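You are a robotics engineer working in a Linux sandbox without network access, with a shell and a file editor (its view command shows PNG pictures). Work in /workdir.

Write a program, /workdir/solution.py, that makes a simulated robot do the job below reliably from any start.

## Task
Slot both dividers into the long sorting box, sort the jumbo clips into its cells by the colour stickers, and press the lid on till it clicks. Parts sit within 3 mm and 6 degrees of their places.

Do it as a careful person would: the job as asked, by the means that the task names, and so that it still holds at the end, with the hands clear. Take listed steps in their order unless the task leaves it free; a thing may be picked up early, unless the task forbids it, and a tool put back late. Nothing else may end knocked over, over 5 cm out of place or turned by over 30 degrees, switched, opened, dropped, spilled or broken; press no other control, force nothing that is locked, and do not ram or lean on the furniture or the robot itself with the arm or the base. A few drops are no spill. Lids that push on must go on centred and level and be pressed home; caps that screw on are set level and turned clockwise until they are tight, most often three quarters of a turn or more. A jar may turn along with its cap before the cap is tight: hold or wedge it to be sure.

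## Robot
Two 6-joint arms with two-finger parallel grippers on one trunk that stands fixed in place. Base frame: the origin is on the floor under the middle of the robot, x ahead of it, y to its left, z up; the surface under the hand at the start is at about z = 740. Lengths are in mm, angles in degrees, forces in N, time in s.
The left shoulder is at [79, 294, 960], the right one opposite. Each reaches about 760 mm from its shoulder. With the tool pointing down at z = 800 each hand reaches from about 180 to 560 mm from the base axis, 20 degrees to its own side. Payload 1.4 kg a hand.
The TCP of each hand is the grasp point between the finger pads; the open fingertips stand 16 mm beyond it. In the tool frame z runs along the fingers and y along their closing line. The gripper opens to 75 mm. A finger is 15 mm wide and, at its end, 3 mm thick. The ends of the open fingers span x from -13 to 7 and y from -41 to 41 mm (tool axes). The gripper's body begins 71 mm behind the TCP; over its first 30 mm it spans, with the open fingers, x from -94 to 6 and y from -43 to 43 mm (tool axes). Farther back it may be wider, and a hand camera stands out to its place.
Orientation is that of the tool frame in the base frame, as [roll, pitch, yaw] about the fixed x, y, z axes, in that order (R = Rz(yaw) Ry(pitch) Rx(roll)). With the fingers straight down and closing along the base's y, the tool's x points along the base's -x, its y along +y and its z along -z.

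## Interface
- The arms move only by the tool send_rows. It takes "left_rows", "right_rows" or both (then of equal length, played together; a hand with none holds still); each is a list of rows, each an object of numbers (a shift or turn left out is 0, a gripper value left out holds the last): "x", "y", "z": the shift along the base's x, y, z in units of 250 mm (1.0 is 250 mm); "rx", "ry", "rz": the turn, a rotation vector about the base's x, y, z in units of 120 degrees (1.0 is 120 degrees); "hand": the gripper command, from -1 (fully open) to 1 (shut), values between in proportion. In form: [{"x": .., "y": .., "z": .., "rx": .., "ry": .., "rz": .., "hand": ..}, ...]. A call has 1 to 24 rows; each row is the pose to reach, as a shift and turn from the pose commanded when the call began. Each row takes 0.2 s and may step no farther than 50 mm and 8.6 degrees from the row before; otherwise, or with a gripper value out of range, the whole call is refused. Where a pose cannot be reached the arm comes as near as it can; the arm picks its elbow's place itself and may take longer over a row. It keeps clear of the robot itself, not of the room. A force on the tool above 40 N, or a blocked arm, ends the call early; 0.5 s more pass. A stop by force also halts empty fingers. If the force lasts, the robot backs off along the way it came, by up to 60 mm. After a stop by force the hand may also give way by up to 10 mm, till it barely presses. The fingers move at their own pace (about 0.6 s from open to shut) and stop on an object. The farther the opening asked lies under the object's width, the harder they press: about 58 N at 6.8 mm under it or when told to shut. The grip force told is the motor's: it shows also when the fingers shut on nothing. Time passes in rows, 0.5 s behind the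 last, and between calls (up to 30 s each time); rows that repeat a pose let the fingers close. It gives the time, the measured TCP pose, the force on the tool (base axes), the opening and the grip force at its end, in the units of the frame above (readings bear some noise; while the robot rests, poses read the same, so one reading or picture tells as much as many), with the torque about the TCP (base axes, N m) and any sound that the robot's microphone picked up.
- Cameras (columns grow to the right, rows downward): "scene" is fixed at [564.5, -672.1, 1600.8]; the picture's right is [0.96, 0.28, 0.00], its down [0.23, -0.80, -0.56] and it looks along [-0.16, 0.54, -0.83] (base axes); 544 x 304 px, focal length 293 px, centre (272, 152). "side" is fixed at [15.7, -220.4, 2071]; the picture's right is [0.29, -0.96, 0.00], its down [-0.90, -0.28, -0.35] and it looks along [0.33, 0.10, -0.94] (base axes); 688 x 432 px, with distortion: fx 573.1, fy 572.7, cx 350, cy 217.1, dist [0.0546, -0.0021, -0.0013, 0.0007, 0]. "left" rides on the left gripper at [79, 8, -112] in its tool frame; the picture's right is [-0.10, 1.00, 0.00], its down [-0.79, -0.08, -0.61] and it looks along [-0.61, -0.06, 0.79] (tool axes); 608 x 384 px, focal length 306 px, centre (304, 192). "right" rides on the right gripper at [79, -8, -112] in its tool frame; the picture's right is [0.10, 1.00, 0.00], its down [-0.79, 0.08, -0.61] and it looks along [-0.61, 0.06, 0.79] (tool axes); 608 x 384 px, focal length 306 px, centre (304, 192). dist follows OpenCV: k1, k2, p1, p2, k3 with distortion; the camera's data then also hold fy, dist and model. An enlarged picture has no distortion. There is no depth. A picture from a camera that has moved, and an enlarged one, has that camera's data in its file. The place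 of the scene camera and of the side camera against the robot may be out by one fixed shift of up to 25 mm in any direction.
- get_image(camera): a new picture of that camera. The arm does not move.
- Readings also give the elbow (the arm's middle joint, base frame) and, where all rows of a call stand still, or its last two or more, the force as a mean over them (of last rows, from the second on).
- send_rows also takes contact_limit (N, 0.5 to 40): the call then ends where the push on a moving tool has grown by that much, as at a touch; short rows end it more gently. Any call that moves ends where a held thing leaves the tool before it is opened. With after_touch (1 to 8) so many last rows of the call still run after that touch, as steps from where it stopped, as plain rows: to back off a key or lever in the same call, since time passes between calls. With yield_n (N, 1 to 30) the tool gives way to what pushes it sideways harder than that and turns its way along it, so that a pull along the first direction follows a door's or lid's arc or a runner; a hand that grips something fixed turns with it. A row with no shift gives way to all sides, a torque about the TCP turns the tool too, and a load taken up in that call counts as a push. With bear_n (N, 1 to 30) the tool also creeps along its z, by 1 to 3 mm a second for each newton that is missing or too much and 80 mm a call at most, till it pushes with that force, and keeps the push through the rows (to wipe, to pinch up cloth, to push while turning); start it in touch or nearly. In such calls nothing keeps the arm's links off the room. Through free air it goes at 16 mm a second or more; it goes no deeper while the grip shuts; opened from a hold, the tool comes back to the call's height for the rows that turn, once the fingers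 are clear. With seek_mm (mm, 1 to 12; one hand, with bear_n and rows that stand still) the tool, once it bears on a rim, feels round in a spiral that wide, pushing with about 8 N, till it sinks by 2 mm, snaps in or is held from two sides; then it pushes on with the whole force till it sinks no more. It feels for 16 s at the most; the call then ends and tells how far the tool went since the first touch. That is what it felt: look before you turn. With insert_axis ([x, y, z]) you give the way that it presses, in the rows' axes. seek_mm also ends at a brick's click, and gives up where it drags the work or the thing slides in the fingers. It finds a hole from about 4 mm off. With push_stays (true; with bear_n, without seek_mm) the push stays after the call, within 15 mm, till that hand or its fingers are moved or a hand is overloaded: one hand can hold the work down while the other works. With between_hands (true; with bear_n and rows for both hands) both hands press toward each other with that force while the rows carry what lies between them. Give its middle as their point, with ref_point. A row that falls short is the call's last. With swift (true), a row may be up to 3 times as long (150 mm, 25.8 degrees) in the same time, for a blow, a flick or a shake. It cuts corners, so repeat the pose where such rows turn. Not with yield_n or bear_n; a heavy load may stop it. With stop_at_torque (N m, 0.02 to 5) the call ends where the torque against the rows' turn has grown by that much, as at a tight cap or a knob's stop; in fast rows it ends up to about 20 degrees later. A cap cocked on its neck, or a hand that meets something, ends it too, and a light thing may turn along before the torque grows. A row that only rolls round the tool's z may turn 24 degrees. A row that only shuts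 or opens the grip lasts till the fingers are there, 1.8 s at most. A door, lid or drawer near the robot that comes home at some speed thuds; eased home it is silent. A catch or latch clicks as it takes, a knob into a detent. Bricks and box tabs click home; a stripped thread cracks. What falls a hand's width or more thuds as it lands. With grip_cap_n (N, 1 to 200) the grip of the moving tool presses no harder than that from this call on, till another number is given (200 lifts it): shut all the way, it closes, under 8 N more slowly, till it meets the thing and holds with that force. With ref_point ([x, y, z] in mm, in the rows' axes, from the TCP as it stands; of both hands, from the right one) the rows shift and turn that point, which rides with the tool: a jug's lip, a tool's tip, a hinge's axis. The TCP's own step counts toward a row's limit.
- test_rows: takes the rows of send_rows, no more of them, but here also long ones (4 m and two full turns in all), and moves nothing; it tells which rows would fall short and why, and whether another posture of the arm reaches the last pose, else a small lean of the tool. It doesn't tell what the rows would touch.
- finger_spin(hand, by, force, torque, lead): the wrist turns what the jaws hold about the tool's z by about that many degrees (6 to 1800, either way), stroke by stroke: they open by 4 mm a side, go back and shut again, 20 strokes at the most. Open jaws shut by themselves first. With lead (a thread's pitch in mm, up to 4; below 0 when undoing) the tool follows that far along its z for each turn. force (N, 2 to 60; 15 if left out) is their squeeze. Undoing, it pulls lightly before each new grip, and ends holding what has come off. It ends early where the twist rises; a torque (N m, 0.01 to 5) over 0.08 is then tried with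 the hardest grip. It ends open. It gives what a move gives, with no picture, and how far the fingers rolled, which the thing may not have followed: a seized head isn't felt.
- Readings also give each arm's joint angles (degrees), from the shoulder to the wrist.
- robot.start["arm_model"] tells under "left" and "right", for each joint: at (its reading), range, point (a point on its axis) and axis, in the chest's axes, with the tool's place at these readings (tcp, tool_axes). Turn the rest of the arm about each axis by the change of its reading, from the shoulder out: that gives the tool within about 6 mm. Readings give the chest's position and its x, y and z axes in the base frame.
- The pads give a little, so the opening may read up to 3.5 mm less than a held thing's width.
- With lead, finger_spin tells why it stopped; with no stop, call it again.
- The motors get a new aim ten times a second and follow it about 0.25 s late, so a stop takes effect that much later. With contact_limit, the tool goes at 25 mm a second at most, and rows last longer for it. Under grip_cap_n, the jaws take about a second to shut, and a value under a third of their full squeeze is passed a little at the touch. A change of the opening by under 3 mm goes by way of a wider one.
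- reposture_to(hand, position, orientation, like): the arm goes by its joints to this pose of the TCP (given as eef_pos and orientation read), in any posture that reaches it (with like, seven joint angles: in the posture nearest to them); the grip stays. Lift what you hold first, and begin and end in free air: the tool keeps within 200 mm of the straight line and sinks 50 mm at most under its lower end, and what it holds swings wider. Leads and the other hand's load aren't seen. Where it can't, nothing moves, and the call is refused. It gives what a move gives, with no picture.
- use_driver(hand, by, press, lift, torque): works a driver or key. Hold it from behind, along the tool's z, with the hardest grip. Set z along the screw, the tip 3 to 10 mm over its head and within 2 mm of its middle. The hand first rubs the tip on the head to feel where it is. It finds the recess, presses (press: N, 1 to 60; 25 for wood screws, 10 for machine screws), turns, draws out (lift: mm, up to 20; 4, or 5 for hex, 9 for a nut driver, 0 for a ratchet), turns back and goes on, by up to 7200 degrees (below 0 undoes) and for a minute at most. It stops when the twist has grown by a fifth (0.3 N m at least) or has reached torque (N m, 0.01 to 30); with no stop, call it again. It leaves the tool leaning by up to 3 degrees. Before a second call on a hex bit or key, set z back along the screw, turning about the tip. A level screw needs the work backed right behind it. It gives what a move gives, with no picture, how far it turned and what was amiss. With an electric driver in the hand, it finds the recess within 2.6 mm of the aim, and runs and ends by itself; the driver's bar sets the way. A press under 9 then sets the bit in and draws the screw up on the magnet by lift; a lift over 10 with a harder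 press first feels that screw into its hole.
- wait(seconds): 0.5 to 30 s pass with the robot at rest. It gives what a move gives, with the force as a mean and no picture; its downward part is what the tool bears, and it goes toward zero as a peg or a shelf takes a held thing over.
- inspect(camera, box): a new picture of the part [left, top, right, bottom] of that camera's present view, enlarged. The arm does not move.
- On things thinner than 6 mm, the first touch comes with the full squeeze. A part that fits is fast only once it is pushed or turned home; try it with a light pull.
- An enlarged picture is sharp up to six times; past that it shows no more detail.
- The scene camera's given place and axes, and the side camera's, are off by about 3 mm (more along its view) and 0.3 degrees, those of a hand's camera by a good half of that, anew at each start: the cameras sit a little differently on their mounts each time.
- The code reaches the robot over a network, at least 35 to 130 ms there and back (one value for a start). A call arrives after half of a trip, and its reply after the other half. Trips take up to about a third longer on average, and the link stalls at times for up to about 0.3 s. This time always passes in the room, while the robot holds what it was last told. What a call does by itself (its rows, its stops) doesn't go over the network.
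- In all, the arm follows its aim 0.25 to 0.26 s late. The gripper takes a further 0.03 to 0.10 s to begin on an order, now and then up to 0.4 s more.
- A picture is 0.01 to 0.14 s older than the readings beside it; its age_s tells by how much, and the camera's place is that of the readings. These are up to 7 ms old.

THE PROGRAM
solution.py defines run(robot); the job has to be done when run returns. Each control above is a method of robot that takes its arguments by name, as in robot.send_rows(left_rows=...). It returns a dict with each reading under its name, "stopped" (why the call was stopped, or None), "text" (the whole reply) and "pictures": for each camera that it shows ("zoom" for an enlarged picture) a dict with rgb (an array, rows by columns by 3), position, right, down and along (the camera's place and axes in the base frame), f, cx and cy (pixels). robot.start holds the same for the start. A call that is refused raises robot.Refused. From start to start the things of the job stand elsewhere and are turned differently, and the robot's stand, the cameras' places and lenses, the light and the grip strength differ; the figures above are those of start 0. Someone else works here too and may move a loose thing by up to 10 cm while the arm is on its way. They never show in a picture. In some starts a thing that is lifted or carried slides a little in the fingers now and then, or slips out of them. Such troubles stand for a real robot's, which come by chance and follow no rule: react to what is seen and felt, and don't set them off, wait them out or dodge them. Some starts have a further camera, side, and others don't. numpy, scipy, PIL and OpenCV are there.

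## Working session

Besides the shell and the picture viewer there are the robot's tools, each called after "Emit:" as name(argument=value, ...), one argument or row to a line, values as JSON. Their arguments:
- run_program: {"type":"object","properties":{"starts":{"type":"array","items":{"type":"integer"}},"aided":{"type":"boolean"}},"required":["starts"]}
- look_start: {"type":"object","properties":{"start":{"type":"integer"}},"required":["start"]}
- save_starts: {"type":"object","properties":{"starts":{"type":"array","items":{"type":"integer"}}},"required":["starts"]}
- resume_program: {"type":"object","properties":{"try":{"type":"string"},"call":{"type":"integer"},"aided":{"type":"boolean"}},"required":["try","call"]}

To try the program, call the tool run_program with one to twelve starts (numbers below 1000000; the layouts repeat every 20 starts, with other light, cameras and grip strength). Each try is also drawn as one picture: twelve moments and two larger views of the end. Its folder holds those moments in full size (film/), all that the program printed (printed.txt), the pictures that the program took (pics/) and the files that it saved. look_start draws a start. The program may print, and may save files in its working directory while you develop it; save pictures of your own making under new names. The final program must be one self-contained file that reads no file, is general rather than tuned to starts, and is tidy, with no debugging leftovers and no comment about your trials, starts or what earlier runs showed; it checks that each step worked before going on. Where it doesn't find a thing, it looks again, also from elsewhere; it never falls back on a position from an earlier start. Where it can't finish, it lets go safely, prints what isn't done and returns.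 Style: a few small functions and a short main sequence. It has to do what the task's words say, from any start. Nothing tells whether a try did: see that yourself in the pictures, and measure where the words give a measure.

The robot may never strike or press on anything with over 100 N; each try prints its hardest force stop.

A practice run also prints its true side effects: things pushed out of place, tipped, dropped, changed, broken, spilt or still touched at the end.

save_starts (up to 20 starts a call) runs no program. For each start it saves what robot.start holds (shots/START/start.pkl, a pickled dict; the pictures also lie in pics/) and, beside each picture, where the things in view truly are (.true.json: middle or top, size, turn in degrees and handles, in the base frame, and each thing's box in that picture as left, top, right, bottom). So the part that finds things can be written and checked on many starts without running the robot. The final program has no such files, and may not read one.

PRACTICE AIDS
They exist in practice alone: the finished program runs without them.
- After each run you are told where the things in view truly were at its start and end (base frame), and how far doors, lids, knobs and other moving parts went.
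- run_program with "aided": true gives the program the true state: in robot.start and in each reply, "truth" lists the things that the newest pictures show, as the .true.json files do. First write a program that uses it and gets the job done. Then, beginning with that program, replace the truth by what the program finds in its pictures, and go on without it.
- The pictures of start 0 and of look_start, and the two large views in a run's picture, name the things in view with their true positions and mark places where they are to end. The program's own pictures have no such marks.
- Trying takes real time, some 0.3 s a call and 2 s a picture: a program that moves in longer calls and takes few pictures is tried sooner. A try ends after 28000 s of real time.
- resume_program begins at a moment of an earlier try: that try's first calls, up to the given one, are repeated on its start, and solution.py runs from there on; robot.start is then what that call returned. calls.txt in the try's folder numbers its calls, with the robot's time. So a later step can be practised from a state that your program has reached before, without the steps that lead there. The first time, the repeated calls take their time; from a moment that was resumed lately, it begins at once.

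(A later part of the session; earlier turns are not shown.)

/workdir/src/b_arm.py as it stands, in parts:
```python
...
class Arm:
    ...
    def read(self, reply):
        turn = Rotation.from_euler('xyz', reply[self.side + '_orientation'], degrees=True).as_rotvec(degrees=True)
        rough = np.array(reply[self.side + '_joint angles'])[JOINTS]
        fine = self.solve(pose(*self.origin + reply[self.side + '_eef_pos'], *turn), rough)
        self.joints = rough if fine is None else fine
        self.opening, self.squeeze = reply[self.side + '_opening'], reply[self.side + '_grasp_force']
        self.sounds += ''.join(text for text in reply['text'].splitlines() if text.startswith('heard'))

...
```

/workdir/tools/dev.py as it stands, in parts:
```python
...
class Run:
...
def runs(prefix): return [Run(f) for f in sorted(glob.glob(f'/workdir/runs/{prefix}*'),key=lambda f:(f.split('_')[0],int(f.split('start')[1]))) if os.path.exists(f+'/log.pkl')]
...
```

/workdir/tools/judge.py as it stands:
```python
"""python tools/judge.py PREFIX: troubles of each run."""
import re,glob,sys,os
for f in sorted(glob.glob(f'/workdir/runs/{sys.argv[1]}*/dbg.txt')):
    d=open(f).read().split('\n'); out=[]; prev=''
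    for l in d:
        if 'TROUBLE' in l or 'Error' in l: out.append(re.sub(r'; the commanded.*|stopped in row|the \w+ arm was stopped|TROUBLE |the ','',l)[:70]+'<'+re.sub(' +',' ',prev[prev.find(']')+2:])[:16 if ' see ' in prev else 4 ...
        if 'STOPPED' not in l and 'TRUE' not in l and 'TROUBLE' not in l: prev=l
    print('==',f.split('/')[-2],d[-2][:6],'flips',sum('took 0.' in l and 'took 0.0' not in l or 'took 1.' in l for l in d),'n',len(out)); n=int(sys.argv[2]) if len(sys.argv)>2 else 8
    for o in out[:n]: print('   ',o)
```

Emit:
run_program(
  starts=[220,223,224,225,228,230,232,233,235,237,238],
  aided=true,
)

```text
start 220: the program ran to its end; ended at 813 s after 575 calls; force stops 0; side effects: none; picture: runs/023_start220/film.png
truly, at the start (base frame, mm): long sorting box middle [424.0, -113.0, 750.0], turned 176.0 degrees; box divider middle [467.0, -250.0, 755.0], turned -67.0 degrees; box divider middle [487.0, -296.0, 755.0], turned -67.0 degrees; jumbo clip middle [422.0, 181.0, 751.0], turned -111.0 degrees; jumbo clip middle [400.0, 100.0, 751.0], turned 59.0 degrees; jumbo clip middle [467.0, 166.0, 751.0], turned -103.0 degrees; jumbo clip middle [443.0, 85.0, 751.0], turned 90.0 degrees; jumbo clip middle [506.0, 151.0, 751.0], turned -95.0 degrees; jumbo clip middle [483.0, 72.0, 751.0], turned 60.0 degrees; jumbo clip middle [549.0, 137.0, 751.0], turned 75.0 degrees; jumbo clip middle [529.0, 59.0, 751.0], turned -116.0 degrees; jumbo clip middle [595.0, 124.0, 751.0], turned -116.0 degrees; jumbo clip middle [569.0, 43.0, 751.0], turned -116.0 degrees; long box lid middle [480.0, -456.0, 744.0], turned -126.0 degrees; ribbed sorting mat middle [496.0, 112.0, 745.0], turned -107.0 degrees; slotted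 block middle [477.0, -273.0, 747.0], turned -67.0 degrees
truly, at the end (base frame, mm): long sorting box middle [427.0, -114.0, 750.0], turned 175.0 degrees; box divider middle [397.0, -112.0, 751.0], turned -5.0 degrees; box divider middle [457.0, -117.0, 751.0], turned -5.0 degrees; jumbo clip middle [371.0, -97.0, 744.0], turned 177.0 degrees; jumbo clip middle [486.0, -108.0, 743.0], turned -5.0 degrees; jumbo clip middle [426.0, -127.0, 744.0], turned -8.0 degrees; jumbo clip middle [425.0, -102.0, 743.0], turned -1.0 degrees; jumbo clip middle [367.0, -119.0, 744.0], turned -8.0 degrees; jumbo clip middle [369.0, -96.0, 743.0], turned -4.0 degrees; jumbo clip middle [427.0, -96.0, 744.0], turned -5.0 degrees; jumbo clip middle [426.0, -127.0, 743.0], turned 176.0 degrees; jumbo clip middle [486.0, -105.0, 744.0], turned 177.0 degrees; jumbo clip middle [363.0, -122.0, 743.0], turned 176.0 degrees; long box lid middle [427.0, -114.0, 758.0], turned -5.0 degrees; slotted block middle [475.0, -271.0, 747.0], turned -67.0 degrees
The dividers are in, the clips are sorted and the lid has clicked on.

start 223: the program ran to its end; ended at 735 s after 560 calls; force stops 0; side effects: none; picture: runs/023_start223/film.png
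truly, at the start (base frame, mm): long sorting box middle [284.0, -70.0, 750.0], turned 33.0 degrees; box divider middle [254.0, -196.0, 755.0], turned -89.0 degrees; box divider middle [255.0, -246.0, 755.0], turned -89.0 degrees; jumbo clip middle [202.0, 201.0, 751.0], turned -94.0 degrees; jumbo clip middle [204.0, 117.0, 751.0], turned 76.0 degrees; jumbo clip middle [248.0, 199.0, 751.0], turned -86.0 degrees; jumbo clip middle [249.0, 115.0, 751.0], turned 107.0 degrees; jumbo clip middle [291.0, 197.0, 751.0], turned -78.0 degrees; jumbo clip middle [291.0, 114.0, 751.0], turned 77.0 degrees; jumbo clip middle [336.0, 196.0, 751.0], turned 92.0 degrees; jumbo clip middle [339.0, 115.0, 751.0], turned -99.0 degrees; jumbo clip middle [384.0, 197.0, 751.0], turned -99.0 degrees; jumbo clip middle [382.0, 112.0, 751.0], turned -99.0 degrees; long box lid middle [373.0, -367.0, 744.0], turned -108.0 degrees; ribbed sorting mat middle [293.0, 156.0, 745.0], turned -90.0 degrees; slotted block middle [254.0, -220.0, 747.0], turned -89.0 degrees
truly, at the end (base frame, mm): long sorting box middle [285.0, -70.0, 750.0], turned 31.0 degrees; box divider middle [310.0, -55.0, 751.0], turned 31.0 degrees; box divider middle [259.0, -86.0, 751.0], turned 32.0 degrees; jumbo clip middle [343.0, -54.0, 744.0], turned 36.0 degrees; jumbo clip middle [241.0, -111.0, 744.0], turned 15.0 degrees; jumbo clip middle [280.0, -59.0, 744.0], turned -149.0 degrees; jumbo clip middle [291.0, -81.0, 743.0], turned 32.0 degrees; jumbo clip middle [330.0, -25.0, 744.0], turned -145.0 degrees; jumbo clip middle [340.0, -47.0, 743.0], turned 31.0 degrees; jumbo clip middle [292.0, -80.0, 744.0], turned 33.0 degrees; jumbo clip middle [282.0, -61.0, 743.0], turned -148.0 degrees; jumbo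 clip middle [239.0, -112.0, 743.0], turned 36.0 degrees; jumbo clip middle [329.0, -29.0, 743.0], turned 31.0 degrees; long box lid middle [285.0, -70.0, 759.0], turned -149.0 degrees; slotted block middle [254.0, -220.0, 747.0], turned -89.0 degrees; ribbed sorting mat middle [322.0, 157.0, 745.0], turned -91.0 degrees
The dividers are in, the clips are sorted and the lid has clicked on.

start 224: the program ran to its end; ended at 620 s after 492 calls; force stops 0; side effects: none; picture: runs/023_start224/film.png
truly, at the start (base frame, mm): long sorting box middle [443.0, -108.0, 750.0], turned 155.0 degrees; box divider middle [448.0, -212.0, 755.0], turned -93.0 degrees; box divider middle [445.0, -262.0, 755.0], turned -93.0 degrees; jumbo clip middle [370.0, 169.0, 751.0], turned -92.0 degrees; jumbo clip middle [375.0, 85.0, 751.0], turned 78.0 degrees; jumbo clip middle [416.0, 169.0, 751.0], turned -84.0 degrees; jumbo clip middle [420.0, 85.0, 751.0], turned 109.0 degrees; jumbo clip middle [459.0, 168.0, 751.0], turned -76.0 degrees; jumbo clip middle [462.0, 86.0, 751.0], turned 79.0 degrees; jumbo clip middle [504.0, 169.0, 751.0], turned 94.0 degrees; jumbo clip middle [510.0, 89.0, 751.0], turned -97.0 degrees; jumbo clip middle [552.0, 172.0, 751.0], turned -97.0 degrees; jumbo clip middle [553.0, 87.0, 751.0], turned -97.0 degrees; long box lid middle [605.0, -381.0, 744.0], turned 0.0 degrees; ribbed sorting mat middle [462.0, 128.0, 745.0], turned -88.0 degrees; slotted block middle [447.0, -237.0, 747.0], turned -93.0 degrees
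truly, at the end (base frame, mm): long sorting box middle [441.0, -109.0, 750.0], turned 156.0 degrees; box divider middle [414.0, -97.0, 751.0], turned 157.0 degrees; box divider middle [469.0, -121.0, 751.0], turned -24.0 degrees; jumbo clip middle [391.0, -80.0, 744.0], turned -24.0 degrees; jumbo clip middle [499.0, -119.0, 743.0], turned -18.0 degrees; jumbo clip middle [438.0, -122.0, 744.0], turned -28.0 degrees; jumbo clip middle [444.0, -98.0, 743.0], turned -26.0 degrees; jumbo clip middle [384.0, -94.0, 743.0], turned -16.0 degrees; jumbo clip middle [394.0, -72.0, 743.0], turned 160.0 degrees; jumbo clip middle [445.0, -97.0, 744.0], turned 152.0 degrees; jumbo clip middle [435.0, -121.0, 743.0], turned -26.0 degrees; jumbo clip middle [499.0, -127.0, 744.0], turned 158.0 degrees; jumbo clip middle [381.0, -90.0, 744.0], turned -24.0 degrees; long box lid middle [441.0, -109.0, 758.0], turned -24.0 degrees; slotted block middle [447.0, -237.0, 747.0], turned -93.0 degrees
The dividers are in, the clips are sorted and the lid has clicked on.

start 225: the program ran to its end; ended at 585 s after 468 calls; force stops 0; side effects: none; picture: runs/023_start225/film.png
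truly, at the start (base frame, mm): long sorting box middle [424.0, -188.0, 750.0], turned 3.0 degrees; box divider middle [384.0, -321.0, 755.0], turned -65.0 degrees; box divider middle [404.0, -366.0, 755.0], turned -65.0 degrees; jumbo clip middle [351.0, 77.0, 751.0], turned -85.0 degrees; jumbo clip middle [366.0, -6.0, 751.0], turned 85.0 degrees; jumbo clip middle [397.0, 82.0, 751.0], turned -77.0 degrees; jumbo clip middle [411.0, -1.0, 751.0], turned 116.0 degrees; jumbo clip middle [439.0, 87.0, 751.0], turned -69.0 degrees; jumbo clip middle [453.0, 5.0, 751.0], turned 86.0 degrees; jumbo clip middle [484.0, 93.0, 751.0], turned 101.0 degrees; jumbo clip middle [500.0, 13.0, 751.0], turned -90.0 degrees; jumbo clip middle [531.0, 101.0, 751.0], turned -90.0 degrees; jumbo clip middle [543.0, 17.0, 751.0], turned -90.0 degrees; long box lid middle [519.0, -404.0, 744.0], turned -98.0 degrees; slotted block middle [394.0, -343.0, 747.0], turned -65.0 degrees; ribbed sorting mat middle [447.0, 47.0, 745.0], turned -81.0 degrees
truly, at the end (base frame, mm): long sorting box middle [425.0, -191.0, 750.0], turned 3.0 degrees; box divider middle [455.0, -189.0, 751.0], turned 3.0 degrees; box divider middle [395.0, -192.0, 751.0], turned 3.0 degrees; jumbo clip middle [486.0, -200.0, 743.0], turned -177.0 degrees; jumbo clip middle [369.0, -206.0, 743.0], turned 4.0 degrees; jumbo clip middle [423.0, -181.0, 743.0], turned -174.0 degrees; jumbo clip middle [425.0, -200.0, 743.0], turned 7.0 degrees; jumbo clip middle [485.0, -176.0, 743.0], turned -176.0 degrees; jumbo clip middle [486.0, -199.0, 744.0], turned -7.0 degrees; jumbo clip middle [425.0, -200.0, 744.0], turned -5.0 degrees; jumbo clip middle [424.0, -183.0, 744.0], turned -175.0 degrees; jumbo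 clip middle [368.0, -205.0, 744.0], turned -169.0 degrees; jumbo clip middle [483.0, -177.0, 744.0], turned -177.0 degrees; long box lid middle [425.0, -191.0, 758.0], turned 3.0 degrees; slotted block middle [393.0, -342.0, 747.0], turned -65.0 degrees
The dividers are in, the clips are sorted and the lid has clicked on.

start 228: the program ran to its end; ended at 589 s after 459 calls; force stops 0; side effects: none; picture: runs/023_start228/film.png
truly, at the start (base frame, mm): long sorting box middle [337.0, -246.0, 750.0], turned -16.0 degrees; box divider middle [308.0, -413.0, 755.0], turned -108.0 degrees; box divider middle [293.0, -461.0, 755.0], turned -108.0 degrees; jumbo clip middle [266.0, 5.0, 751.0], turned -88.0 degrees; jumbo clip middle [277.0, -79.0, 751.0], turned 82.0 degrees; jumbo clip middle [313.0, 8.0, 751.0], turned -80.0 degrees; jumbo clip middle [322.0, -76.0, 751.0], turned 113.0 degrees; jumbo clip middle [355.0, 10.0, 751.0], turned -72.0 degrees; jumbo clip middle [364.0, -72.0, 751.0], turned 83.0 degrees; jumbo clip middle [400.0, 14.0, 751.0], turned 98.0 degrees; jumbo clip middle [412.0, -66.0, 751.0], turned -93.0 degrees; jumbo clip middle [447.0, 20.0, 751.0], turned -93.0 degrees; jumbo clip middle [455.0, -64.0, 751.0], turned -93.0 degrees; long box lid middle [407.0, -437.0, 744.0], turned -100.0 degrees; ribbed sorting mat middle [361.0, -30.0, 745.0], turned -84.0 degrees; slotted block middle [301.0, -437.0, 747.0], turned -108.0 degrees
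truly, at the end (base frame, mm): long sorting box middle [336.0, -253.0, 750.0], turned -17.0 degrees; box divider middle [365.0, -261.0, 751.0], turned 163.0 degrees; box divider middle [307.0, -244.0, 751.0], turned -18.0 degrees; jumbo clip middle [388.0, -283.0, 743.0], turned 163.0 degrees; jumbo clip middle [277.0, -248.0, 743.0], turned -16.0 degrees; jumbo clip middle [341.0, -240.0, 743.0], turned 174.0 degrees; jumbo clip middle [333.0, -265.0, 743.0], turned -16.0 degrees; jumbo clip middle [400.0, -257.0, 743.0], turned 167.0 degrees; jumbo clip middle [389.0, -280.0, 744.0], turned -25.0 degrees; jumbo clip middle [332.0, -264.0, 744.0], turned -17.0 degrees; jumbo clip middle [339.0, -242.0, 744.0], turned 164.0 degrees; jumbo clip middle [277.0, -247.0, 744.0], turned 163.0 degrees; jumbo clip middle [396.0, -257.0, 744.0], turned 161.0 degrees; long box lid middle [336.0, -253.0, 758.0], turned -17.0 degrees; slotted block middle [301.0, -436.0, 747.0], turned -108.0 degrees; sorting chart middle [612.0, -345.0, 873.0], turned -89.0 degrees
The dividers are in, the clips are sorted and the lid has clicked on.

start 230: the program ran to its end; ended at 614 s after 493 calls; force stops 0; side effects: none; picture: runs/023_start230/film.png
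truly, at the start (base frame, mm): long sorting box middle [374.0, -93.0, 750.0], turned -17.0 degrees; box divider middle [400.0, -194.0, 755.0], turned -78.0 degrees; box divider middle [410.0, -243.0, 755.0], turned -78.0 degrees; jumbo clip middle [325.0, 143.0, 751.0], turned -95.0 degrees; jumbo clip middle [325.0, 59.0, 751.0], turned 75.0 degrees; jumbo clip middle [371.0, 141.0, 751.0], turned -87.0 degrees; jumbo clip middle [370.0, 56.0, 751.0], turned 106.0 degrees; jumbo clip middle [414.0, 138.0, 751.0], turned -80.0 degrees; jumbo clip middle [412.0, 55.0, 751.0], turned 76.0 degrees; jumbo clip middle [459.0, 136.0, 751.0], turned 90.0 degrees; jumbo clip middle [460.0, 55.0, 751.0], turned -100.0 degrees; jumbo clip middle [507.0, 135.0, 751.0], turned -100.0 degrees; jumbo clip middle [503.0, 51.0, 751.0], turned -100.0 degrees; long box lid middle [586.0, -441.0, 744.0], turned -7.0 degrees; ribbed sorting mat middle [414.0, 97.0, 745.0], turned -91.0 degrees; slotted block middle [405.0, -218.0, 747.0], turned -78.0 degrees
truly, at the end (base frame, mm): long sorting box middle [372.0, -100.0, 750.0], turned -20.0 degrees; box divider middle [401.0, -110.0, 751.0], turned -20.0 degrees; box divider middle [344.0, -90.0, 751.0], turned 161.0 degrees; jumbo clip middle [426.0, -132.0, 744.0], turned 171.0 degrees; jumbo clip middle [315.0, -90.0, 743.0], turned -16.0 degrees; jumbo clip middle [377.0, -79.0, 747.0], turned 162.0 degrees; jumbo clip middle [368.0, -110.0, 743.0], turned -20.0 degrees; jumbo clip middle [434.0, -102.0, 744.0], turned -20.0 degrees; jumbo clip middle [424.0, -131.0, 743.0], turned -30.0 degrees; jumbo clip middle [365.0, -112.0, 744.0], turned 158.0 degrees; jumbo clip middle [376.0, -89.0, 743.0], turned 160.0 degrees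; jumbo clip middle [311.0, -91.0, 744.0], turned -20.0 degrees; jumbo clip middle [432.0, -106.0, 743.0], turned -20.0 degrees; long box lid middle [372.0, -100.0, 758.0], turned -20.0 degrees; slotted block middle [405.0, -218.0, 747.0], turned -78.0 degrees
The dividers are in, the clips are sorted and the lid has clicked on.

start 232: the program ran to its end; ended at 617 s after 476 calls; force stops 0; side effects: none; picture: runs/023_start232/film.png
truly, at the start (base frame, mm): long sorting box middle [414.0, -110.0, 750.0], turned -27.0 degrees; box divider middle [317.0, -224.0, 755.0], turned -60.0 degrees; box divider middle [342.0, -268.0, 755.0], turned -60.0 degrees; jumbo clip middle [321.0, 186.0, 751.0], turned -106.0 degrees; jumbo clip middle [305.0, 103.0, 751.0], turned 65.0 degrees; jumbo clip middle [366.0, 175.0, 751.0], turned -97.0 degrees; jumbo clip middle [350.0, 93.0, 751.0], turned 95.0 degrees; jumbo clip middle [407.0, 164.0, 751.0], turned -90.0 degrees; jumbo clip middle [390.0, 83.0, 751.0], turned 65.0 degrees; jumbo clip middle [451.0, 154.0, 751.0], turned 80.0 degrees; jumbo clip middle [438.0, 74.0, 751.0], turned -111.0 degrees; jumbo clip middle [498.0, 145.0, 751.0], turned -110.0 degrees; jumbo clip middle [479.0, 63.0, 751.0], turned -110.0 degrees; long box lid middle [406.0, -394.0, 744.0], turned 10.0 degrees; ribbed sorting mat middle [400.0, 124.0, 745.0], turned -102.0 degrees; slotted block middle [330.0, -246.0, 747.0], turned -60.0 degrees
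truly, at the end (base frame, mm): long sorting box middle [406.0, -120.0, 750.0], turned -28.0 degrees; box divider middle [433.0, -134.0, 751.0], turned -28.0 degrees; box divider middle [380.0, -105.0, 751.0], turned -28.0 degrees; jumbo clip middle [454.0, -159.0, 744.0], turned 152.0 degrees; jumbo clip middle [352.0, -103.0, 743.0], turned -30.0 degrees; jumbo clip middle [413.0, -115.0, 744.0], turned -26.0 degrees; jumbo clip middle [401.0, -128.0, 743.0], turned -28.0 degrees; jumbo clip middle [461.0, -141.0, 744.0], turned -30.0 degrees; jumbo clip middle [454.0, -158.0, 743.0], turned -27.0 degrees; jumbo clip middle [402.0, -128.0, 744.0], turned 150.0 degrees; jumbo clip middle [410.0, -112.0, 743.0], turned 158.0 degrees; jumbo clip middle [349.0, -104.0, 744.0], turned 152.0 degrees; jumbo clip middle [467.0, -134.0, 743.0], turned 150.0 degrees; long box lid middle [406.0, -120.0, 758.0], turned -28.0 degrees; slotted block middle [329.0, -245.0, 747.0], turned -60.0 degrees; ribbed sorting mat middle [401.0, 124.0, 745.0], turned -102.0 degrees
The dividers are in, the clips are sorted and the lid has clicked on.

start 233: the program ran to its end; ended at 613 s after 460 calls; force stops 0; side effects: none; picture: runs/023_start233/film.png
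truly, at the start (base frame, mm): long sorting box middle [425.0, -176.0, 750.0], turned 160.0 degrees; box divider middle [468.0, -360.0, 755.0], turned -127.0 degrees; box divider middle [438.0, -400.0, 755.0], turned -127.0 degrees; jumbo clip middle [311.0, 58.0, 751.0], turned -85.0 degrees; jumbo clip middle [326.0, -25.0, 751.0], turned 85.0 degrees; jumbo clip middle [358.0, 64.0, 751.0], turned -77.0 degrees; jumbo clip middle [371.0, -20.0, 751.0], turned 116.0 degrees; jumbo clip middle [400.0, 68.0, 751.0], turned -70.0 degrees; jumbo clip middle [413.0, -14.0, 751.0], turned 86.0 degrees; jumbo clip middle [445.0, 74.0, 751.0], turned 100.0 degrees; jumbo clip middle [460.0, -6.0, 751.0], turned -90.0 degrees; jumbo clip middle [492.0, 82.0, 751.0], turned -90.0 degrees; jumbo clip middle [503.0, -2.0, 751.0], turned -90.0 degrees; long box lid middle [420.0, -545.0, 744.0], turned 16.0 degrees; ribbed sorting mat middle [408.0, 28.0, 745.0], turned -81.0 degrees; slotted block middle [453.0, -380.0, 747.0], turned -127.0 degrees
truly, at the end (base frame, mm): long sorting box middle [423.0, -181.0, 750.0], turned 159.0 degrees; box divider middle [395.0, -170.0, 751.0], turned 159.0 degrees; box divider middle [451.0, -192.0, 751.0], turned 159.0 degrees; jumbo clip middle [372.0, -148.0, 743.0], turned 159.0 degrees; jumbo clip middle [484.0, -189.0, 743.0], turned -18.0 degrees; jumbo clip middle [420.0, -192.0, 743.0], turned 159.0 degrees; jumbo clip middle [428.0, -168.0, 743.0], turned -18.0 degrees; jumbo clip middle [362.0, -172.0, 743.0], turned 161.0 degrees; jumbo clip middle [371.0, -147.0, 744.0], turned -34.0 degrees; jumbo clip middle [428.0, -168.0, 744.0], turned -25.0 degrees; jumbo clip middle [418.0, -193.0, 744.0], turned 159.0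 degrees; jumbo clip middle [483.0, -186.0, 744.0], turned 162.0 degrees; jumbo clip middle [363.0, -172.0, 744.0], turned 159.0 degrees; long box lid middle [423.0, -181.0, 758.0], turned -21.0 degrees; slotted block middle [452.0, -381.0, 747.0], turned -127.0 degrees
The dividers are in, the clips are sorted and the lid has clicked on.

start 235: the program ran to its end; ended at 707 s after 506 calls; force stops 0; side effects: none; picture: runs/023_start235/film.png
truly, at the start (base frame, mm): long sorting box middle [518.0, -157.0, 750.0], turned 2.0 degrees; box divider middle [419.0, -344.0, 755.0], turned -84.0 degrees; box divider middle [424.0, -394.0, 755.0], turned -84.0 degrees; jumbo clip middle [407.0, 73.0, 751.0], turned -90.0 degrees; jumbo clip middle [414.0, -11.0, 751.0], turned 80.0 degrees; jumbo clip middle [453.0, 74.0, 751.0], turned -82.0 degrees; jumbo clip middle [460.0, -10.0, 751.0], turned 111.0 degrees; jumbo clip middle [496.0, 75.0, 751.0], turned -74.0 degrees; jumbo clip middle [502.0, -8.0, 751.0], turned 81.0 degrees; jumbo clip middle [541.0, 77.0, 751.0], turned 96.0 degrees; jumbo clip middle [550.0, -3.0, 751.0], turned -95.0 degrees; jumbo clip middle [588.0, 81.0, 751.0], turned -95.0 degrees; jumbo clip middle [593.0, -3.0, 751.0], turned -95.0 degrees; long box lid middle [543.0, -464.0, 744.0], turned -68.0 degrees; slotted block middle [421.0, -369.0, 747.0], turned -84.0 degrees; ribbed sorting mat middle [500.0, 34.0, 745.0], turned -86.0 degrees
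truly, at the end (base frame, mm): long sorting box middle [521.0, -164.0, 750.0], turned 2.0 degrees; box divider middle [551.0, -163.0, 751.0], turned 2.0 degrees; box divider middle [492.0, -165.0, 751.0], turned 2.0 degrees; jumbo clip middle [582.0, -180.0, 743.0], turned -178.0 degrees; jumbo clip middle [463.0, -174.0, 743.0], turned 3.0 degrees; jumbo clip middle [522.0, -155.0, 743.0], turned -178.0 degrees; jumbo clip middle [521.0, -175.0, 743.0], turned 5.0 degrees; jumbo clip middle [580.0, -152.0, 743.0], turned -169.0 degrees; jumbo clip middle [582.0, -169.0, 743.0], turned 2.0 degrees; jumbo clip middle [523.0, -175.0, 744.0], turned 3.0 degrees; jumbo clip middle [519.0, -149.0, 744.0], turned 172.0 degrees; jumbo clip middle [465.0, -179.0, 744.0], turned -177.0 degrees; jumbo clip middle [582.0, -155.0, 744.0], turned -178.0 degrees; long box lid middle [521.0, -164.0, 758.0], turned 2.0 degrees; slotted block middle [421.0, -368.0, 747.0], turned -84.0 degrees
The dividers are in, the clips are sorted and the lid has clicked on.

start 237: the program ran to its end; ended at 632 s after 483 calls; force stops 0; side effects: none; picture: runs/023_start237/film.png
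truly, at the start (base frame, mm): long sorting box middle [339.0, -100.0, 750.0], turned -33.0 degrees; box divider middle [230.0, -244.0, 755.0], turned -124.0 degrees; box divider middle [202.0, -286.0, 755.0], turned -124.0 degrees; jumbo clip middle [245.0, 139.0, 751.0], turned -96.0 degrees; jumbo clip middle [244.0, 55.0, 751.0], turned 74.0 degrees; jumbo clip middle [291.0, 136.0, 751.0], turned -88.0 degrees; jumbo clip middle [289.0, 52.0, 751.0], turned 105.0 degrees; jumbo clip middle [334.0, 132.0, 751.0], turned -80.0 degrees; jumbo clip middle [331.0, 49.0, 751.0], turned 75.0 degrees; jumbo clip middle [379.0, 130.0, 751.0], turned 90.0 degrees; jumbo clip middle [379.0, 49.0, 751.0], turned -101.0 degrees; jumbo clip middle [427.0, 129.0, 751.0], turned -101.0 degrees; jumbo clip middle [422.0, 44.0, 751.0], turned -101.0 degrees; long box lid middle [363.0, -403.0, 744.0], turned -88.0 degrees; ribbed sorting mat middle [334.0, 91.0, 745.0], turned -92.0 degrees; slotted block middle [216.0, -265.0, 747.0], turned -124.0 degrees
truly, at the end (base frame, mm): long sorting box middle [335.0, -103.0, 750.0], turned -33.0 degrees; box divider middle [310.0, -86.0, 751.0], turned 147.0 degrees; box divider middle [360.0, -119.0, 751.0], turned 148.0 degrees; jumbo clip middle [380.0, -141.0, 744.0], turned 150.0 degrees; jumbo clip middle [279.0, -81.0, 743.0], turned 148.0 degrees; jumbo clip middle [339.0, -94.0, 744.0], turned 142.0 degrees; jumbo clip middle [328.0, -111.0, 743.0], turned -35.0 degrees; jumbo clip middle [389.0, -127.0, 744.0], turned 140.0 degrees; jumbo clip middle [382.0, -144.0, 743.0], turned -25.0 degrees; jumbo clip middle [328.0, -115.0, 744.0], turned -32.0 degrees; jumbo clip middle [343.0, -94.0, 743.0], turned 147.0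 degrees; jumbo clip middle [274.0, -80.0, 744.0], turned -38.0 degrees; jumbo clip middle [392.0, -126.0, 743.0], turned 150.0 degrees; long box lid middle [335.0, -103.0, 758.0], turned -33.0 degrees; slotted block middle [235.0, -235.0, 747.0], turned -124.0 degrees; ribbed sorting mat middle [334.0, 92.0, 745.0], turned -92.0 degrees
The dividers are in, the clips are sorted and the lid has clicked on.

start 238: the program ran to its end; ended at 907 s after 647 calls; force stops 0; side effects: none; picture: runs/023_start238/film.png
truly, at the start (base frame, mm): long sorting box middle [507.0, -144.0, 750.0], turned -70.0 degrees; box divider middle [425.0, -289.0, 755.0], turned -98.0 degrees; box divider middle [418.0, -338.0, 755.0], turned -98.0 degrees; jumbo clip middle [356.0, 137.0, 751.0], turned -98.0 degrees; jumbo clip middle [352.0, 52.0, 751.0], turned 72.0 degrees; jumbo clip middle [403.0, 132.0, 751.0], turned -90.0 degrees; jumbo clip middle [397.0, 47.0, 751.0], turned 103.0 degrees; jumbo clip middle [445.0, 126.0, 751.0], turned -83.0 degrees; jumbo clip middle [439.0, 43.0, 751.0], turned 73.0 degrees; jumbo clip middle [490.0, 122.0, 751.0], turned 87.0 degrees; jumbo clip middle [487.0, 41.0, 751.0], turned -103.0 degrees; jumbo clip middle [538.0, 119.0, 751.0], turned -103.0 degrees; jumbo clip middle [530.0, 35.0, 751.0], turned -103.0 degrees; long box lid middle [518.0, -396.0, 744.0], turned -83.0 degrees; ribbed sorting mat middle [444.0, 85.0, 745.0], turned -94.0 degrees; slotted block middle [422.0, -313.0, 747.0], turned -98.0 degrees
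truly, at the end (base frame, mm): long sorting box middle [504.0, -145.0, 750.0], turned -70.0 degrees; box divider middle [514.0, -174.0, 751.0], turned 110.0 degrees; box divider middle [493.0, -118.0, 751.0], turned -70.0 degrees; jumbo clip middle [513.0, -206.0, 744.0], turned 110.0 degrees; jumbo clip middle [473.0, -94.0, 743.0], turned -71.0 degrees; jumbo clip middle [515.0, -142.0, 744.0], turned 109.0 degrees; jumbo clip middle [493.0, -150.0, 743.0], turned -71.0 degrees; jumbo clip middle [535.0, -200.0, 743.0], turned 110.0 degrees; jumbo clip middle [511.0, -206.0, 743.0], turned -69.0 degrees; jumbo clip middle [492.0, -148.0, 744.0], turned -71.0 degrees; jumbo clip middle [516.0, -141.0, 743.0], turned 106.0 degrees; jumbo clip middle [473.0, -95.0, 744.0], turned 108.0 degrees; jumbo clip middle [534.0, -197.0, 744.0], turned 111.0 degrees; long box lid middle [504.0, -145.0, 758.0], turned -70.0 degrees; slotted block middle [422.0, -313.0, 747.0], turned -98.0 degrees
The dividers are in, the clips are sorted and the lid has clicked on.
```

```bash
cd /workdir && python tools/judge.py 023 10; grep -h "LID\|TRUE\|SOUND" runs/023_start223/dbg.txt | cut -c1-220; for s in 220 224 225 228; do grep -h "TRUE" runs/023_start$s/dbg.txt | tail -1 | cut -c1-220; done
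```

```text
== 023_start220 [571]  flips 0 n 1
    [528] put_on lid is not where it was<see lid 0.18 [ -
== 023_start223 [556]  flips 2 n 1
    [332] drop_clip box is not where it was<see box 0.37 [-0
== 023_start224 [488]  flips 3 n 0
== 023_start225 [464]  flips 0 n 0
== 023_start228 [455]  flips 1 n 0
== 023_start230 [489]  flips 0 n 0
== 023_start232 [472]  flips 0 n 0
== 023_start233 [456]  flips 0 n 0
== 023_start235 [502]  flips 2 n 0
== 023_start237 [479]  flips 1 n 0
== 023_start238 [643]  flips 1 n 7
    [409] drop_clip box is not where it was<see box 0.35 [ 6
    [423] drop_clip box is not where it was<see box 0.28 [ 6
    [433] box is not where it was<see box 0.31 [ 4
    [494] drop_clip box is not where it was<see box 0.34 [ 4
    [500] drop_clip box is not where it was<see box 0.29 [2.
    [506] box is not where it was<see box 0.36 [-1
    [568] box is not where it was<see box 0.36 [-0
[542] LID 0.82 [ 2.26  0.3  -7.49  2.26 -0.05 -7.13]
[542] TRUE [('ing box', [285.0, -70.0, 751.0], 31.0, 0, [740.0, 761.0]), ('box lid', [285.0, -70.0, 760.0], -149.0, 0, [755.0, 764.0])]
[543] SOUND heard: snap
[546] LID 0.94 [-0.79  0.23 -7.36 -0.79 -0.16 -6.93]
[546] TRUE [('ing box', [285.0, -70.0, 750.0], 31.0, 0, [740.0, 761.0]), ('box lid', [285.0, -70.0, 759.0], -149.0, 0, [755.0, 764.0])]
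[556] LID 0.94 [-0.63  0.19 -7.3  -0.63 -0.15 -7.06]
[556] TRUE [('ing box', [285.0, -70.0, 750.0], 31.0, 0, [740.0, 761.0]), ('box lid', [285.0, -70.0, 759.0], -149.0, 0, [755.0, 764.0])]
[571] TRUE [('ing box', [427.0, -114.0, 750.0], 175.0, 0, [740.0, 761.0]), ('box lid', [427.0, -114.0, 758.0], -5.0, 0, [754.0, 763.0])]
[488] TRUE [('ing box', [441.0, -109.0, 750.0], 156.0, 0, [740.0, 761.0]), ('box lid', [441.0, -109.0, 758.0], -24.0, 0, [754.0, 763.0])]
[464] TRUE [('ing box', [425.0, -191.0, 750.0], 3.0, 0, [740.0, 761.0]), ('box lid', [425.0, -191.0, 758.0], 3.0, 0, [754.0, 763.0])]
[455] TRUE [('ing box', [336.0, -253.0, 750.0], -17.0, 0, [740.0, 761.0]), ('box lid', [336.0, -253.0, 758.0], -17.0, 0, [754.0, 763.0])]
```

View /workdir/runs/023_start223/film.png

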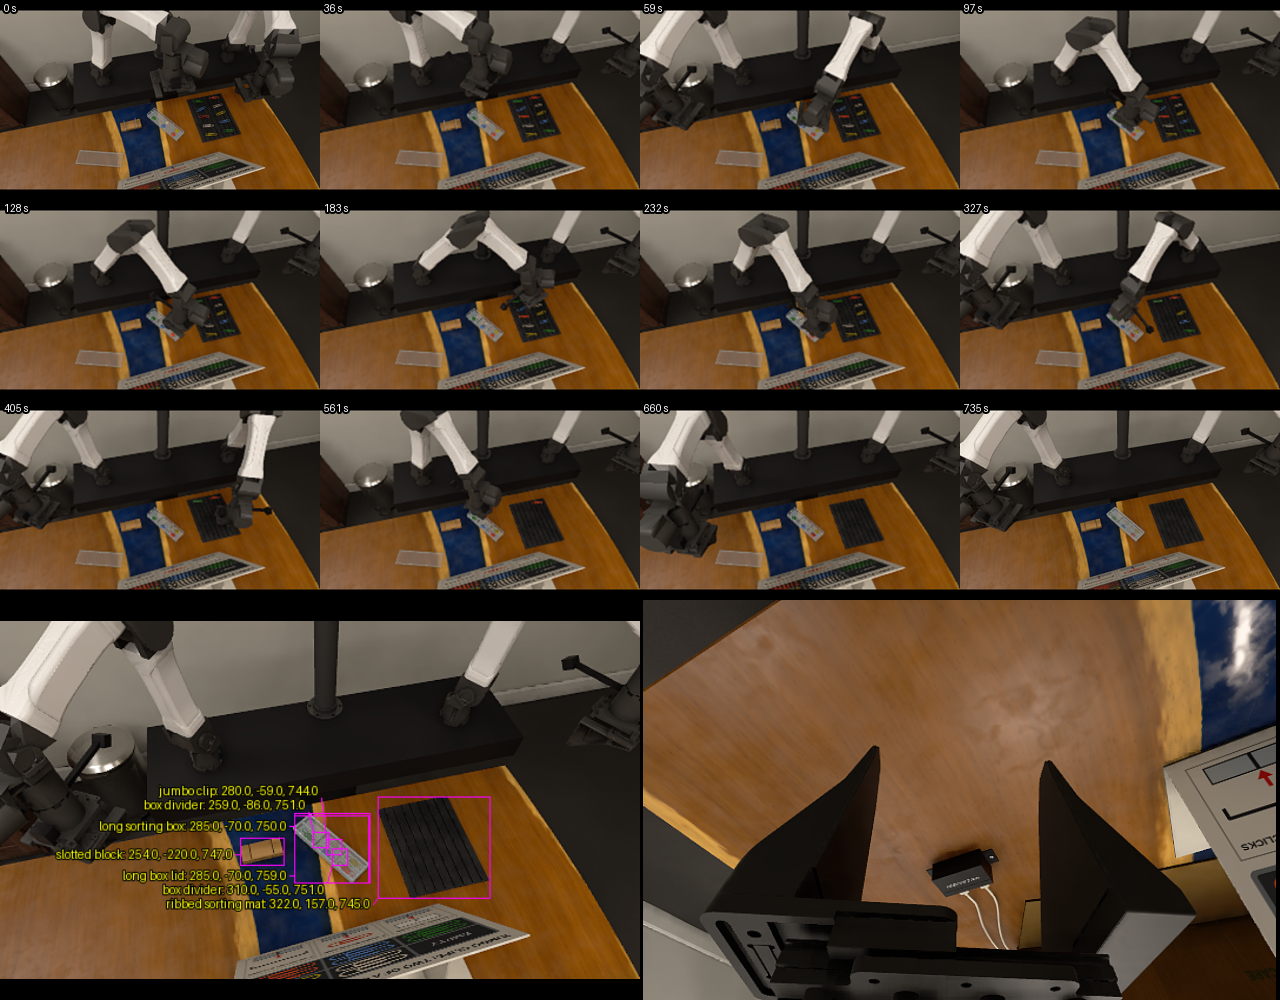

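```bash
cd /workdir && python - <<'E'
exec(open('tools/dev.py').read())
r=Run('023_start223')
for c in range(536,558):
    n,k,rep=r.log[c]
    side='right'
    T=rep.get('truth'); 
    if isinstance(T,dict): T=T['things']
    print(c,n,len(k.get('right_rows',k.get('left_rows',[]))),rep.get('t'),rep.get('right_eef_pos'),rep.get('right_wrist_force'),rep.get('right_opening'),[l for l in rep['text'].split('\n') if 'heard' in l],[(t['name'][-7:],t['centre'],t.get('foot_top_z')) for t in T or [] if 'long' in t['name']])
E
grep -H "SOUND" runs/02[0-3]*/dbg.txt | sed 's/runs.//; s/.dbg.txt//' | awk '{a[$1]=a[$1]; print}' | cut -c1-110 | tail -60
```

```text
536 send_rows 7 711.4 [256.9, -89.8, 786.0] [0.1, -1.5, 0.9] 54.5 [] [('ing box', [284.0, -71.0, 750.0], [740.0, 761.0]), ('box lid', [286.0, -70.0, 772.0], [768.0, 777.0])]
537 inspect 0 None None None None [] [('ing box', [284.0, -71.0, 750.0], [740.0, 761.0]), ('box lid', [286.0, -70.0, 772.0], [768.0, 777.0])]
538 send_rows 7 713.5 [256.2, -90.2, 785.4] [1.8, 0.3, 0.6] 54.5 [] [('ing box', [284.0, -71.0, 750.0], [740.0, 761.0]), ('box lid', [285.0, -70.0, 772.0], [767.0, 777.0])]
539 inspect 0 None None None None [] [('ing box', [284.0, -71.0, 750.0], [740.0, 761.0]), ('box lid', [285.0, -70.0, 772.0], [767.0, 777.0])]
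540 send_rows 9 716.1 [256.1, -90.0, 772.9] [-0.2, -0.9, 1.6] 54.5 [] [('ing box', [285.0, -70.0, 751.0], [740.0, 761.0]), ('box lid', [285.0, -70.0, 760.0], [755.0, 764.0])]
541 inspect 0 None None None None [] [('ing box', [285.0, -70.0, 751.0], [740.0, 761.0]), ('box lid', [285.0, -70.0, 760.0], [755.0, 764.0])]
542 inspect 0 None None None None [] [('ing box', [285.0, -70.0, 751.0], [740.0, 761.0]), ('box lid', [285.0, -70.0, 760.0], [755.0, 764.0])]
543 send_rows 1 717.4 [256.0, -90.2, 772.7] [0.4, -0.1, 0.4] 64.9 ['heard: snap'] [('ing box', [285.0, -70.0, 750.0], [740.0, 761.0]), ('box lid', [285.0, -70.0, 759.0], [755.0, 764.0])]
544 send_rows 4 718.8 [257.6, -89.1, 808.5] [-0.7, -0.3, -1.8] 64.9 [] [('ing box', [285.0, -70.0, 750.0], [740.0, 761.0]), ('box lid', [285.0, -70.0, 759.0], [755.0, 764.0])]
545 inspect 0 None None None None [] [('ing box', [285.0, -70.0, 750.0], [740.0, 761.0]), ('box lid', [285.0, -70.0, 759.0], [755.0, 764.0])]
546 inspect 0 None None None None [] [('ing box', [285.0, -70.0, 750.0], [740.0, 761.0]), ('box lid', [285.0, -70.0, 759.0], [755.0, 764.0])]
547 send_rows 2 720.2 [282.8, -73.3, 807.4] [-3.5, -1.7, 1.4] 64.9 [] [('ing box', [285.0, -70.0, 750.0], [740.0, 761.0]), ('box lid', [285.0, -70.0, 759.0], [755.0, 764.0])]
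548 inspect 0 None None None None [] [('ing box', [285.0, -70.0, 750.0], [740.0, 761.0]), ('box lid', [285.0, -70.0, 759.0], [755.0, 764.0])]
549 inspect 0 None None None None [] [('ing box', [285.0, -70.0, 750.0], [740.0, 761.0]), ('box lid', [285.0, -70.0, 759.0], [755.0, 764.0])]
550 send_rows 7 722.6 [289.4, -71.7, 789.1] [-1.1, -3.8, 1.2] 36.0 [] [('ing box', [285.0, -70.0, 750.0], [740.0, 761.0]), ('box lid', [285.0, -70.0, 759.0], [755.0, 764.0])]
551 inspect 0 None None None None [] [('ing box', [285.0, -70.0, 750.0], [740.0, 761.0]), ('box lid', [285.0, -70.0, 759.0], [755.0, 764.0])]
552 send_rows 8 725.0 [290.0, -71.0, 780.2] [-1.2, -2.6, 11.4] 36.0 [] [('ing box', [285.0, -70.0, 750.0], [740.0, 761.0]), ('box lid', [285.0, -70.0, 759.0], [755.0, 764.0])]
553 send_rows 5 726.6 [291.4, -70.9, 807.2] [0.5, 0.2, -1.8] 36.0 [] [('ing box', [285.0, -70.0, 750.0], [740.0, 761.0]), ('box lid', [285.0, -70.0, 759.0], [755.0, 764.0])]
554 send_rows 3 727.8 [259.4, -91.0, 809.6] [2.7, 1.8, -0.2] 75.0 [] [('ing box', [285.0, -70.0, 750.0], [740.0, 761.0]), ('box lid', [285.0, -70.0, 759.0], [755.0, 764.0])]
555 inspect 0 None None None None [] [('ing box', [285.0, -70.0, 750.0], [740.0, 761.0]), ('box lid', [285.0, -70.0, 759.0], [755.0, 764.0])]
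556 inspect 0 None None None None [] [('ing box', [285.0, -70.0, 750.0], [740.0, 761.0]), ('box lid', [285.0, -70.0, 759.0], [755.0, 764.0])]
557 send_rows 2 729.2 [261.5, -89.8, 839.1] [0.2, -1.2, -1.6] 75.0 [] [('ing box', [285.0, -70.0, 750.0], [740.0, 761.0]), ('box lid', [285.0, -70.0, 759.0], [755.0, 764.0])]
020_start162:[547] SOUND heard: snap
020_start164:[487] SOUND heard: snap
020_start165:[457] SOUND heard: snap
020_start169:[515] SOUND heard: snap
020_start171:[555] SOUND heard: snap
020_start175:[548] SOUND heard: snap
020_start178:[486] SOUND heard: snap
020_start179:[483] SOUND heard: snap
021_start180:[590] SOUND heard: snap
021_start183:[561] SOUND heard: snap
021_start187:[456] SOUND heard: snap
021_start188:[448] SOUND heard: snap
021_start190:[467] SOUND heard: snap
021_start192:[482] SOUND heard: snap
021_start193:[470] SOUND heard: snap
021_start197:[500] SOUND heard: snap
022_start201:[467] SOUND heard: snap
022_start202:[553] SOUND heard: snap
022_start206:[584] SOUND heard: snap
022_start207:[467] SOUND heard: snap
022_start209:[189] SOUND heard: thud
022_start209:[533] SOUND heard: snap
022_start211:[484] SOUND heard: snap
022_start214:[500] SOUND heard: snap
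022_start216:[500] SOUND heard: snap
022_start219:[444] SOUND heard: snap
023_start220:[567] SOUND heard: snap
023_start223:[543] SOUND heard: snap
023_start224:[484] SOUND heard: snap
023_start225:[460] SOUND heard: snap
023_start228:[451] SOUND heard: snap
023_start230:[485] SOUND heard: snap
023_start232:[468] SOUND heard: snap
023_start233:[452] SOUND heard: snap
023_start235:[498] SOUND heard: snap
023_start237:[475] SOUND heard: snap
023_start238:[639] SOUND heard: snap
```

```bash
cd /workdir && for f in runs/02[0-3]*/dbg.txt; do echo $(echo $f | cut -c6-17) $(grep "LID\|SOUND" $f | tail -4 | sed 's/\[ */[/g' | awk '{if ($2=="LID") printf "%s %s %s/%s | ", $1,$3,$6,$9; else printf "%s %s | ",$1,$4}'); done
```

```text
020_start161
020_start162 [537] 0.76 -6.45/-7.1 | [541] 0.97 -7.43/-7.36] | [547] snap |
020_start164 [477] 0.79 -7.89/-6.46] | [481] 0.84 -7.01/-7.65] | [487] snap | [493] 0.79 -8.18/-9.12] |
020_start165 [447] 0.80 -6.71/-7.71] | [451] 0.84 -7.76/-7.18] | [457] snap | [463] 0.92 -8.19/-8.41] |
020_start166 [737] 0.87 -1.31/-0.55] | [756] 0.89 -1.66/-0.28] | [773] 0.92 -1.58/-0.6 | [790] 0.93 -1.44/-0.43] |
020_start169 [504] 0.81 -7.53/-6.83] | [508] 0.93 -7.59/-6.92] | [515] snap | [520] 1.00 -8.79/-8.07] |
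020_start171 [545] 0.92 -4.89/-7.46] | [549] 0.97 -7.1/-8.11] | [555] snap | [561] 0.99 -8.9/-8.43] |
020_start175 [534] 0.83 -7.23/-7.06] | [538] 0.93 -7.61/-7.02] | [548] snap | [553] 0.90 -9.07/-8.24] |
020_start178 [475] 0.83 -7.14/-6.87] | [479] 0.92 -7.96/-6.77] | [486] snap | [491] 0.93 -9./-8.26] |
020_start179 [473] 0.83 -7.68/-7.19] | [477] 0.97 -6.79/-7.63] | [483] snap | [489] 0.84 -9.78/-8.61] |
021_start180 [578] 0.98 -6.52/-7.18] | [582] 1.00 -6.73/-7.21] | [590] snap | [594] 0.97 -8.1/-8.44] |
021_start183 [550] 0.78 -6.69/-7.55] | [554] 0.98 -7.67/-7.87] | [561] snap | [565] 0.98 -8.85/-8.9 |
021_start187 [446] 0.86 -7.57/-5.9 | [450] 0.97 -8.05/-7.1 | [456] snap | [460] 0.94 -8.75/-8.06] |
021_start188 [438] 0.75 -7.38/-6.62] | [442] 0.95 -7.86/-7.05] | [448] snap | [452] 0.87 -9.76/-8.24] |
021_start190 [456] 0.91 -6.35/-7.92] | [460] 0.99 -7.74/-7.17] | [467] snap | [471] 0.95 -8.82/-8.29] |
021_start192 [470] 0.74 -7.41/-6.42] | [474] 0.89 -8.11/-7.46] | [482] snap | [486] 0.91 -9.37/-8.08] |
021_start193 [459] 0.83 -6.24/-7.6 | [463] 1.00 -6.55/-7.68] | [470] snap | [474] 0.96 -7.73/-9.06] |
021_start194
021_start196 [562] 0.88 -0.23/-0.98] | [578] 0.83 -0.28/0.15] | [596] 0.85 0.2/-1.92] | [614] 0.89 0.03/-0.48] |
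021_start197 [490] 0.80 -7.51/-6.5 | [494] 0.93 -7.84/-6.23] | [500] snap | [504] 0.94 -8.82/-8.2 |
022_start201 [455] 0.72 -7.07/-6.97] | [459] 0.93 -7.86/-6.79] | [467] snap | [471] 0.88 -9.01/-8.03] |
022_start202 [543] 0.87 -7.61/-7.07] | [547] 0.98 -7.21/-7.82] | [553] snap | [557] 0.98 -8.35/-8.89] |
022_start206 [571] 0.78 -7.31/-6.59] | [575] 0.97 -7.24/-7.35] | [584] snap | [588] 0.95 -8.44/-8.48] |
022_start207 [457] 0.71 -7.92/-6.71] | [461] 0.96 -7.36/-7.12] | [467] snap | [471] 0.90 -8.99/-7.9 |
022_start209 [521] 0.87 -7.35/-7.01] | [525] 0.97 -7.45/-6.82] | [533] snap | [537] 1.00 -8.6/-8.08] |
022_start211 [470] 0.88 -6.45/-8.07] | [474] 1.00 -7.12/-7.97] | [484] snap | [488] 0.99 -8.79/-8.41] |
022_start212
022_start214 [488] 0.79 -7.54/-6.71] | [492] 0.99 -7.7/-6.93] | [500] snap | [504] 1.00 -8.24/-8.24] |
022_start216 [487] 0.80 -8.15/-6.56] | [491] 0.99 -7.41/-7.77] | [500] snap | [504] 0.98 -8.72/-9.07] |
022_start219 [434] 0.89 -6.95/-6.82] | [438] 0.94 -6.55/-7.55] | [444] snap | [448] 0.95 -8./-9.5 |
023_start220 [556] 0.90 -6.92/-7.15] | [560] 0.92 -6.73/-7.78] | [567] snap | [571] 0.80 -9.55/-7.73] |
023_start223 [542] 0.82 -7.49/-7.13] | [543] snap | [546] 0.94 -7.36/-6.93] | [556] 0.94 -7.3/-7.06] |
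023_start224 [472] 0.90 -7.96/-6.1 | [476] 0.97 -6.59/-7.96] | [484] snap | [488] 0.91 -7.67/-8.88] |
023_start225 [449] 0.87 -6.04/-7.26] | [453] 0.96 -7.66/-6.97] | [460] snap | [464] 0.93 -8.63/-8.74] |
023_start228 [441] 0.94 -7.77/-7.27] | [445] 0.99 -8.36/-6.96] | [451] snap | [455] 0.99 -9.91/-8.59] |
023_start230 [474] 0.86 -5.83/-7.21] | [478] 0.90 -8.09/-7.25] | [485] snap | [489] 0.92 -9.7/-8.66] |
023_start232 [456] 0.79 -7.53/-6.82] | [460] 0.91 -8.13/-6.84] | [468] snap | [472] 0.82 -9.4/-8.72] |
023_start233 [441] 0.90 -6.83/-6.93] | [445] 0.92 -7.09/-8.25] | [452] snap | [456] 0.87 -9.8/-8.89] |
023_start235 [485] 0.73 -6.63/-5.48] | [489] 0.97 -6.85/-6.76] | [498] snap | [502] 0.88 -8.57/-7.11] |
023_start237 [464] 0.73 -8.4/-5.7 | [468] 0.95 -8.16/-7.03] | [475] snap | [479] 0.91 -9.21/-8.21] |
023_start238 [625] 0.89 -7.22/-6.58] | [629] 0.88 -7.26/-7.52] | [639] snap | [643] 0.88 -8.34/-8.49] |
```

```bash
cd /workdir && python - <<'E'
exec(open('tools/dev.py').read())
for r in runs('021')+runs('022')+runs('023'):
    cs=[c for c,l in enumerate(r.log) if 'heard: snap' in l[2]['text']]
    if not cs: continue
    o=[]
    for c in range(cs[0]-5,len(r.log)):
        n,k,rep=r.log[c]
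        if n!='send_rows': continue
        side='right' if 'right_rows' in k else 'left'
        T=rep.get('truth'); 
        if isinstance(T,dict): T=T['things']
        f=rep[side+'_wrist_force'][2]
        if f>4 and abs(rep[side+'_opening']-36)<2 or c in cs: o.append('%s%.0fN %s'%('*' if c in cs else '',f,'/'.join('%d'%t['centre'][2] for t in T if 'long' in t['name'])))
    print(r.name[9:],side[0],' | '.join(o))
E
```

```text
180 l 10N 750/759 | 13N 750/759 | *15N 750/758
183 l 12N 750/759 | *17N 750/758
187 l *12N 750/758
188 l *15N 750/758
190 l 11N 750/759 | *14N 750/758
192 l 8N 750/759 | 12N 750/759 | *15N 750/758
193 l 11N 750/759 | *13N 750/758
197 l *12N 750/758
201 l 8N 750/759 | 12N 750/759 | *14N 750/758
202 l *18N 750/758
206 l 8N 750/759 | 10N 750/759 | 12N 750/759 | *14N 750/758
207 l *13N 750/758
209 l 9N 750/759 | 12N 750/759 | *14N 750/758
211 l 8N 750/759 | 13N 750/759 | *15N 750/758
214 l 9N 750/759 | *15N 750/758
216 l 7N 750/759 | 10N 750/759 | 14N 750/759 | *16N 750/758
219 l *14N 750/758
220 l *11N 750/758
223 l *0N 750/759 | 11N 750/759
224 l 9N 750/759 | 10N 750/759 | *15N 750/758
225 l 11N 750/759 | *15N 750/758
228 l *17N 750/758
230 l 11N 750/759 | *14N 750/758
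232 l 9N 750/759 | 13N 750/759 | *16N 750/758
233 l 11N 750/759 | *14N 750/758
235 l 8N 750/759 | 10N 750/759 | 11N 750/759 | *13N 750/758
237 l 11N 750/759 | *16N 750/758
238 l 5N 750/759 | 10N 750/759 | 11N 750/759 | 15N 750/759 | *16N 750/758
```

```bash
cd /workdir && sed -n '548,556p' runs/023_start223/calls.txt | cut -c1-150; cat > solution.py <<'E'
def run(robot):
    def show(r):
        T=r.get('truth'); T=T['things'] if isinstance(T,dict) else T
        print(r['right_eef_pos'],r['right_wrist_force'],r['right_opening'],[l for l in r['text'].split('\n') if 'heard' in l],r['stopped'],[(t['name'][-7:],t['centre']) for t in T or [] if 'long' in t['name']])
    show(robot.start)
    for k in range(5):
        show(robot.send_rows(right_rows=[{'z':-7/250*(i+1)/3} for i in range(3)]))
        robot.get_image(camera='right')
    show(robot.send_rows(right_rows=[{'z':90/250*(i+1)/6} for i in range(6)]))
E
```

```text
548 720.3 s inspect
549 720.5 s inspect
550 722.6 s send_rows
551 722.7 s inspect
552 725.0 s send_rows
553 726.6 s send_rows
554 727.8 s send_rows
555 727.9 s inspect
556 728.1 s inspect
```

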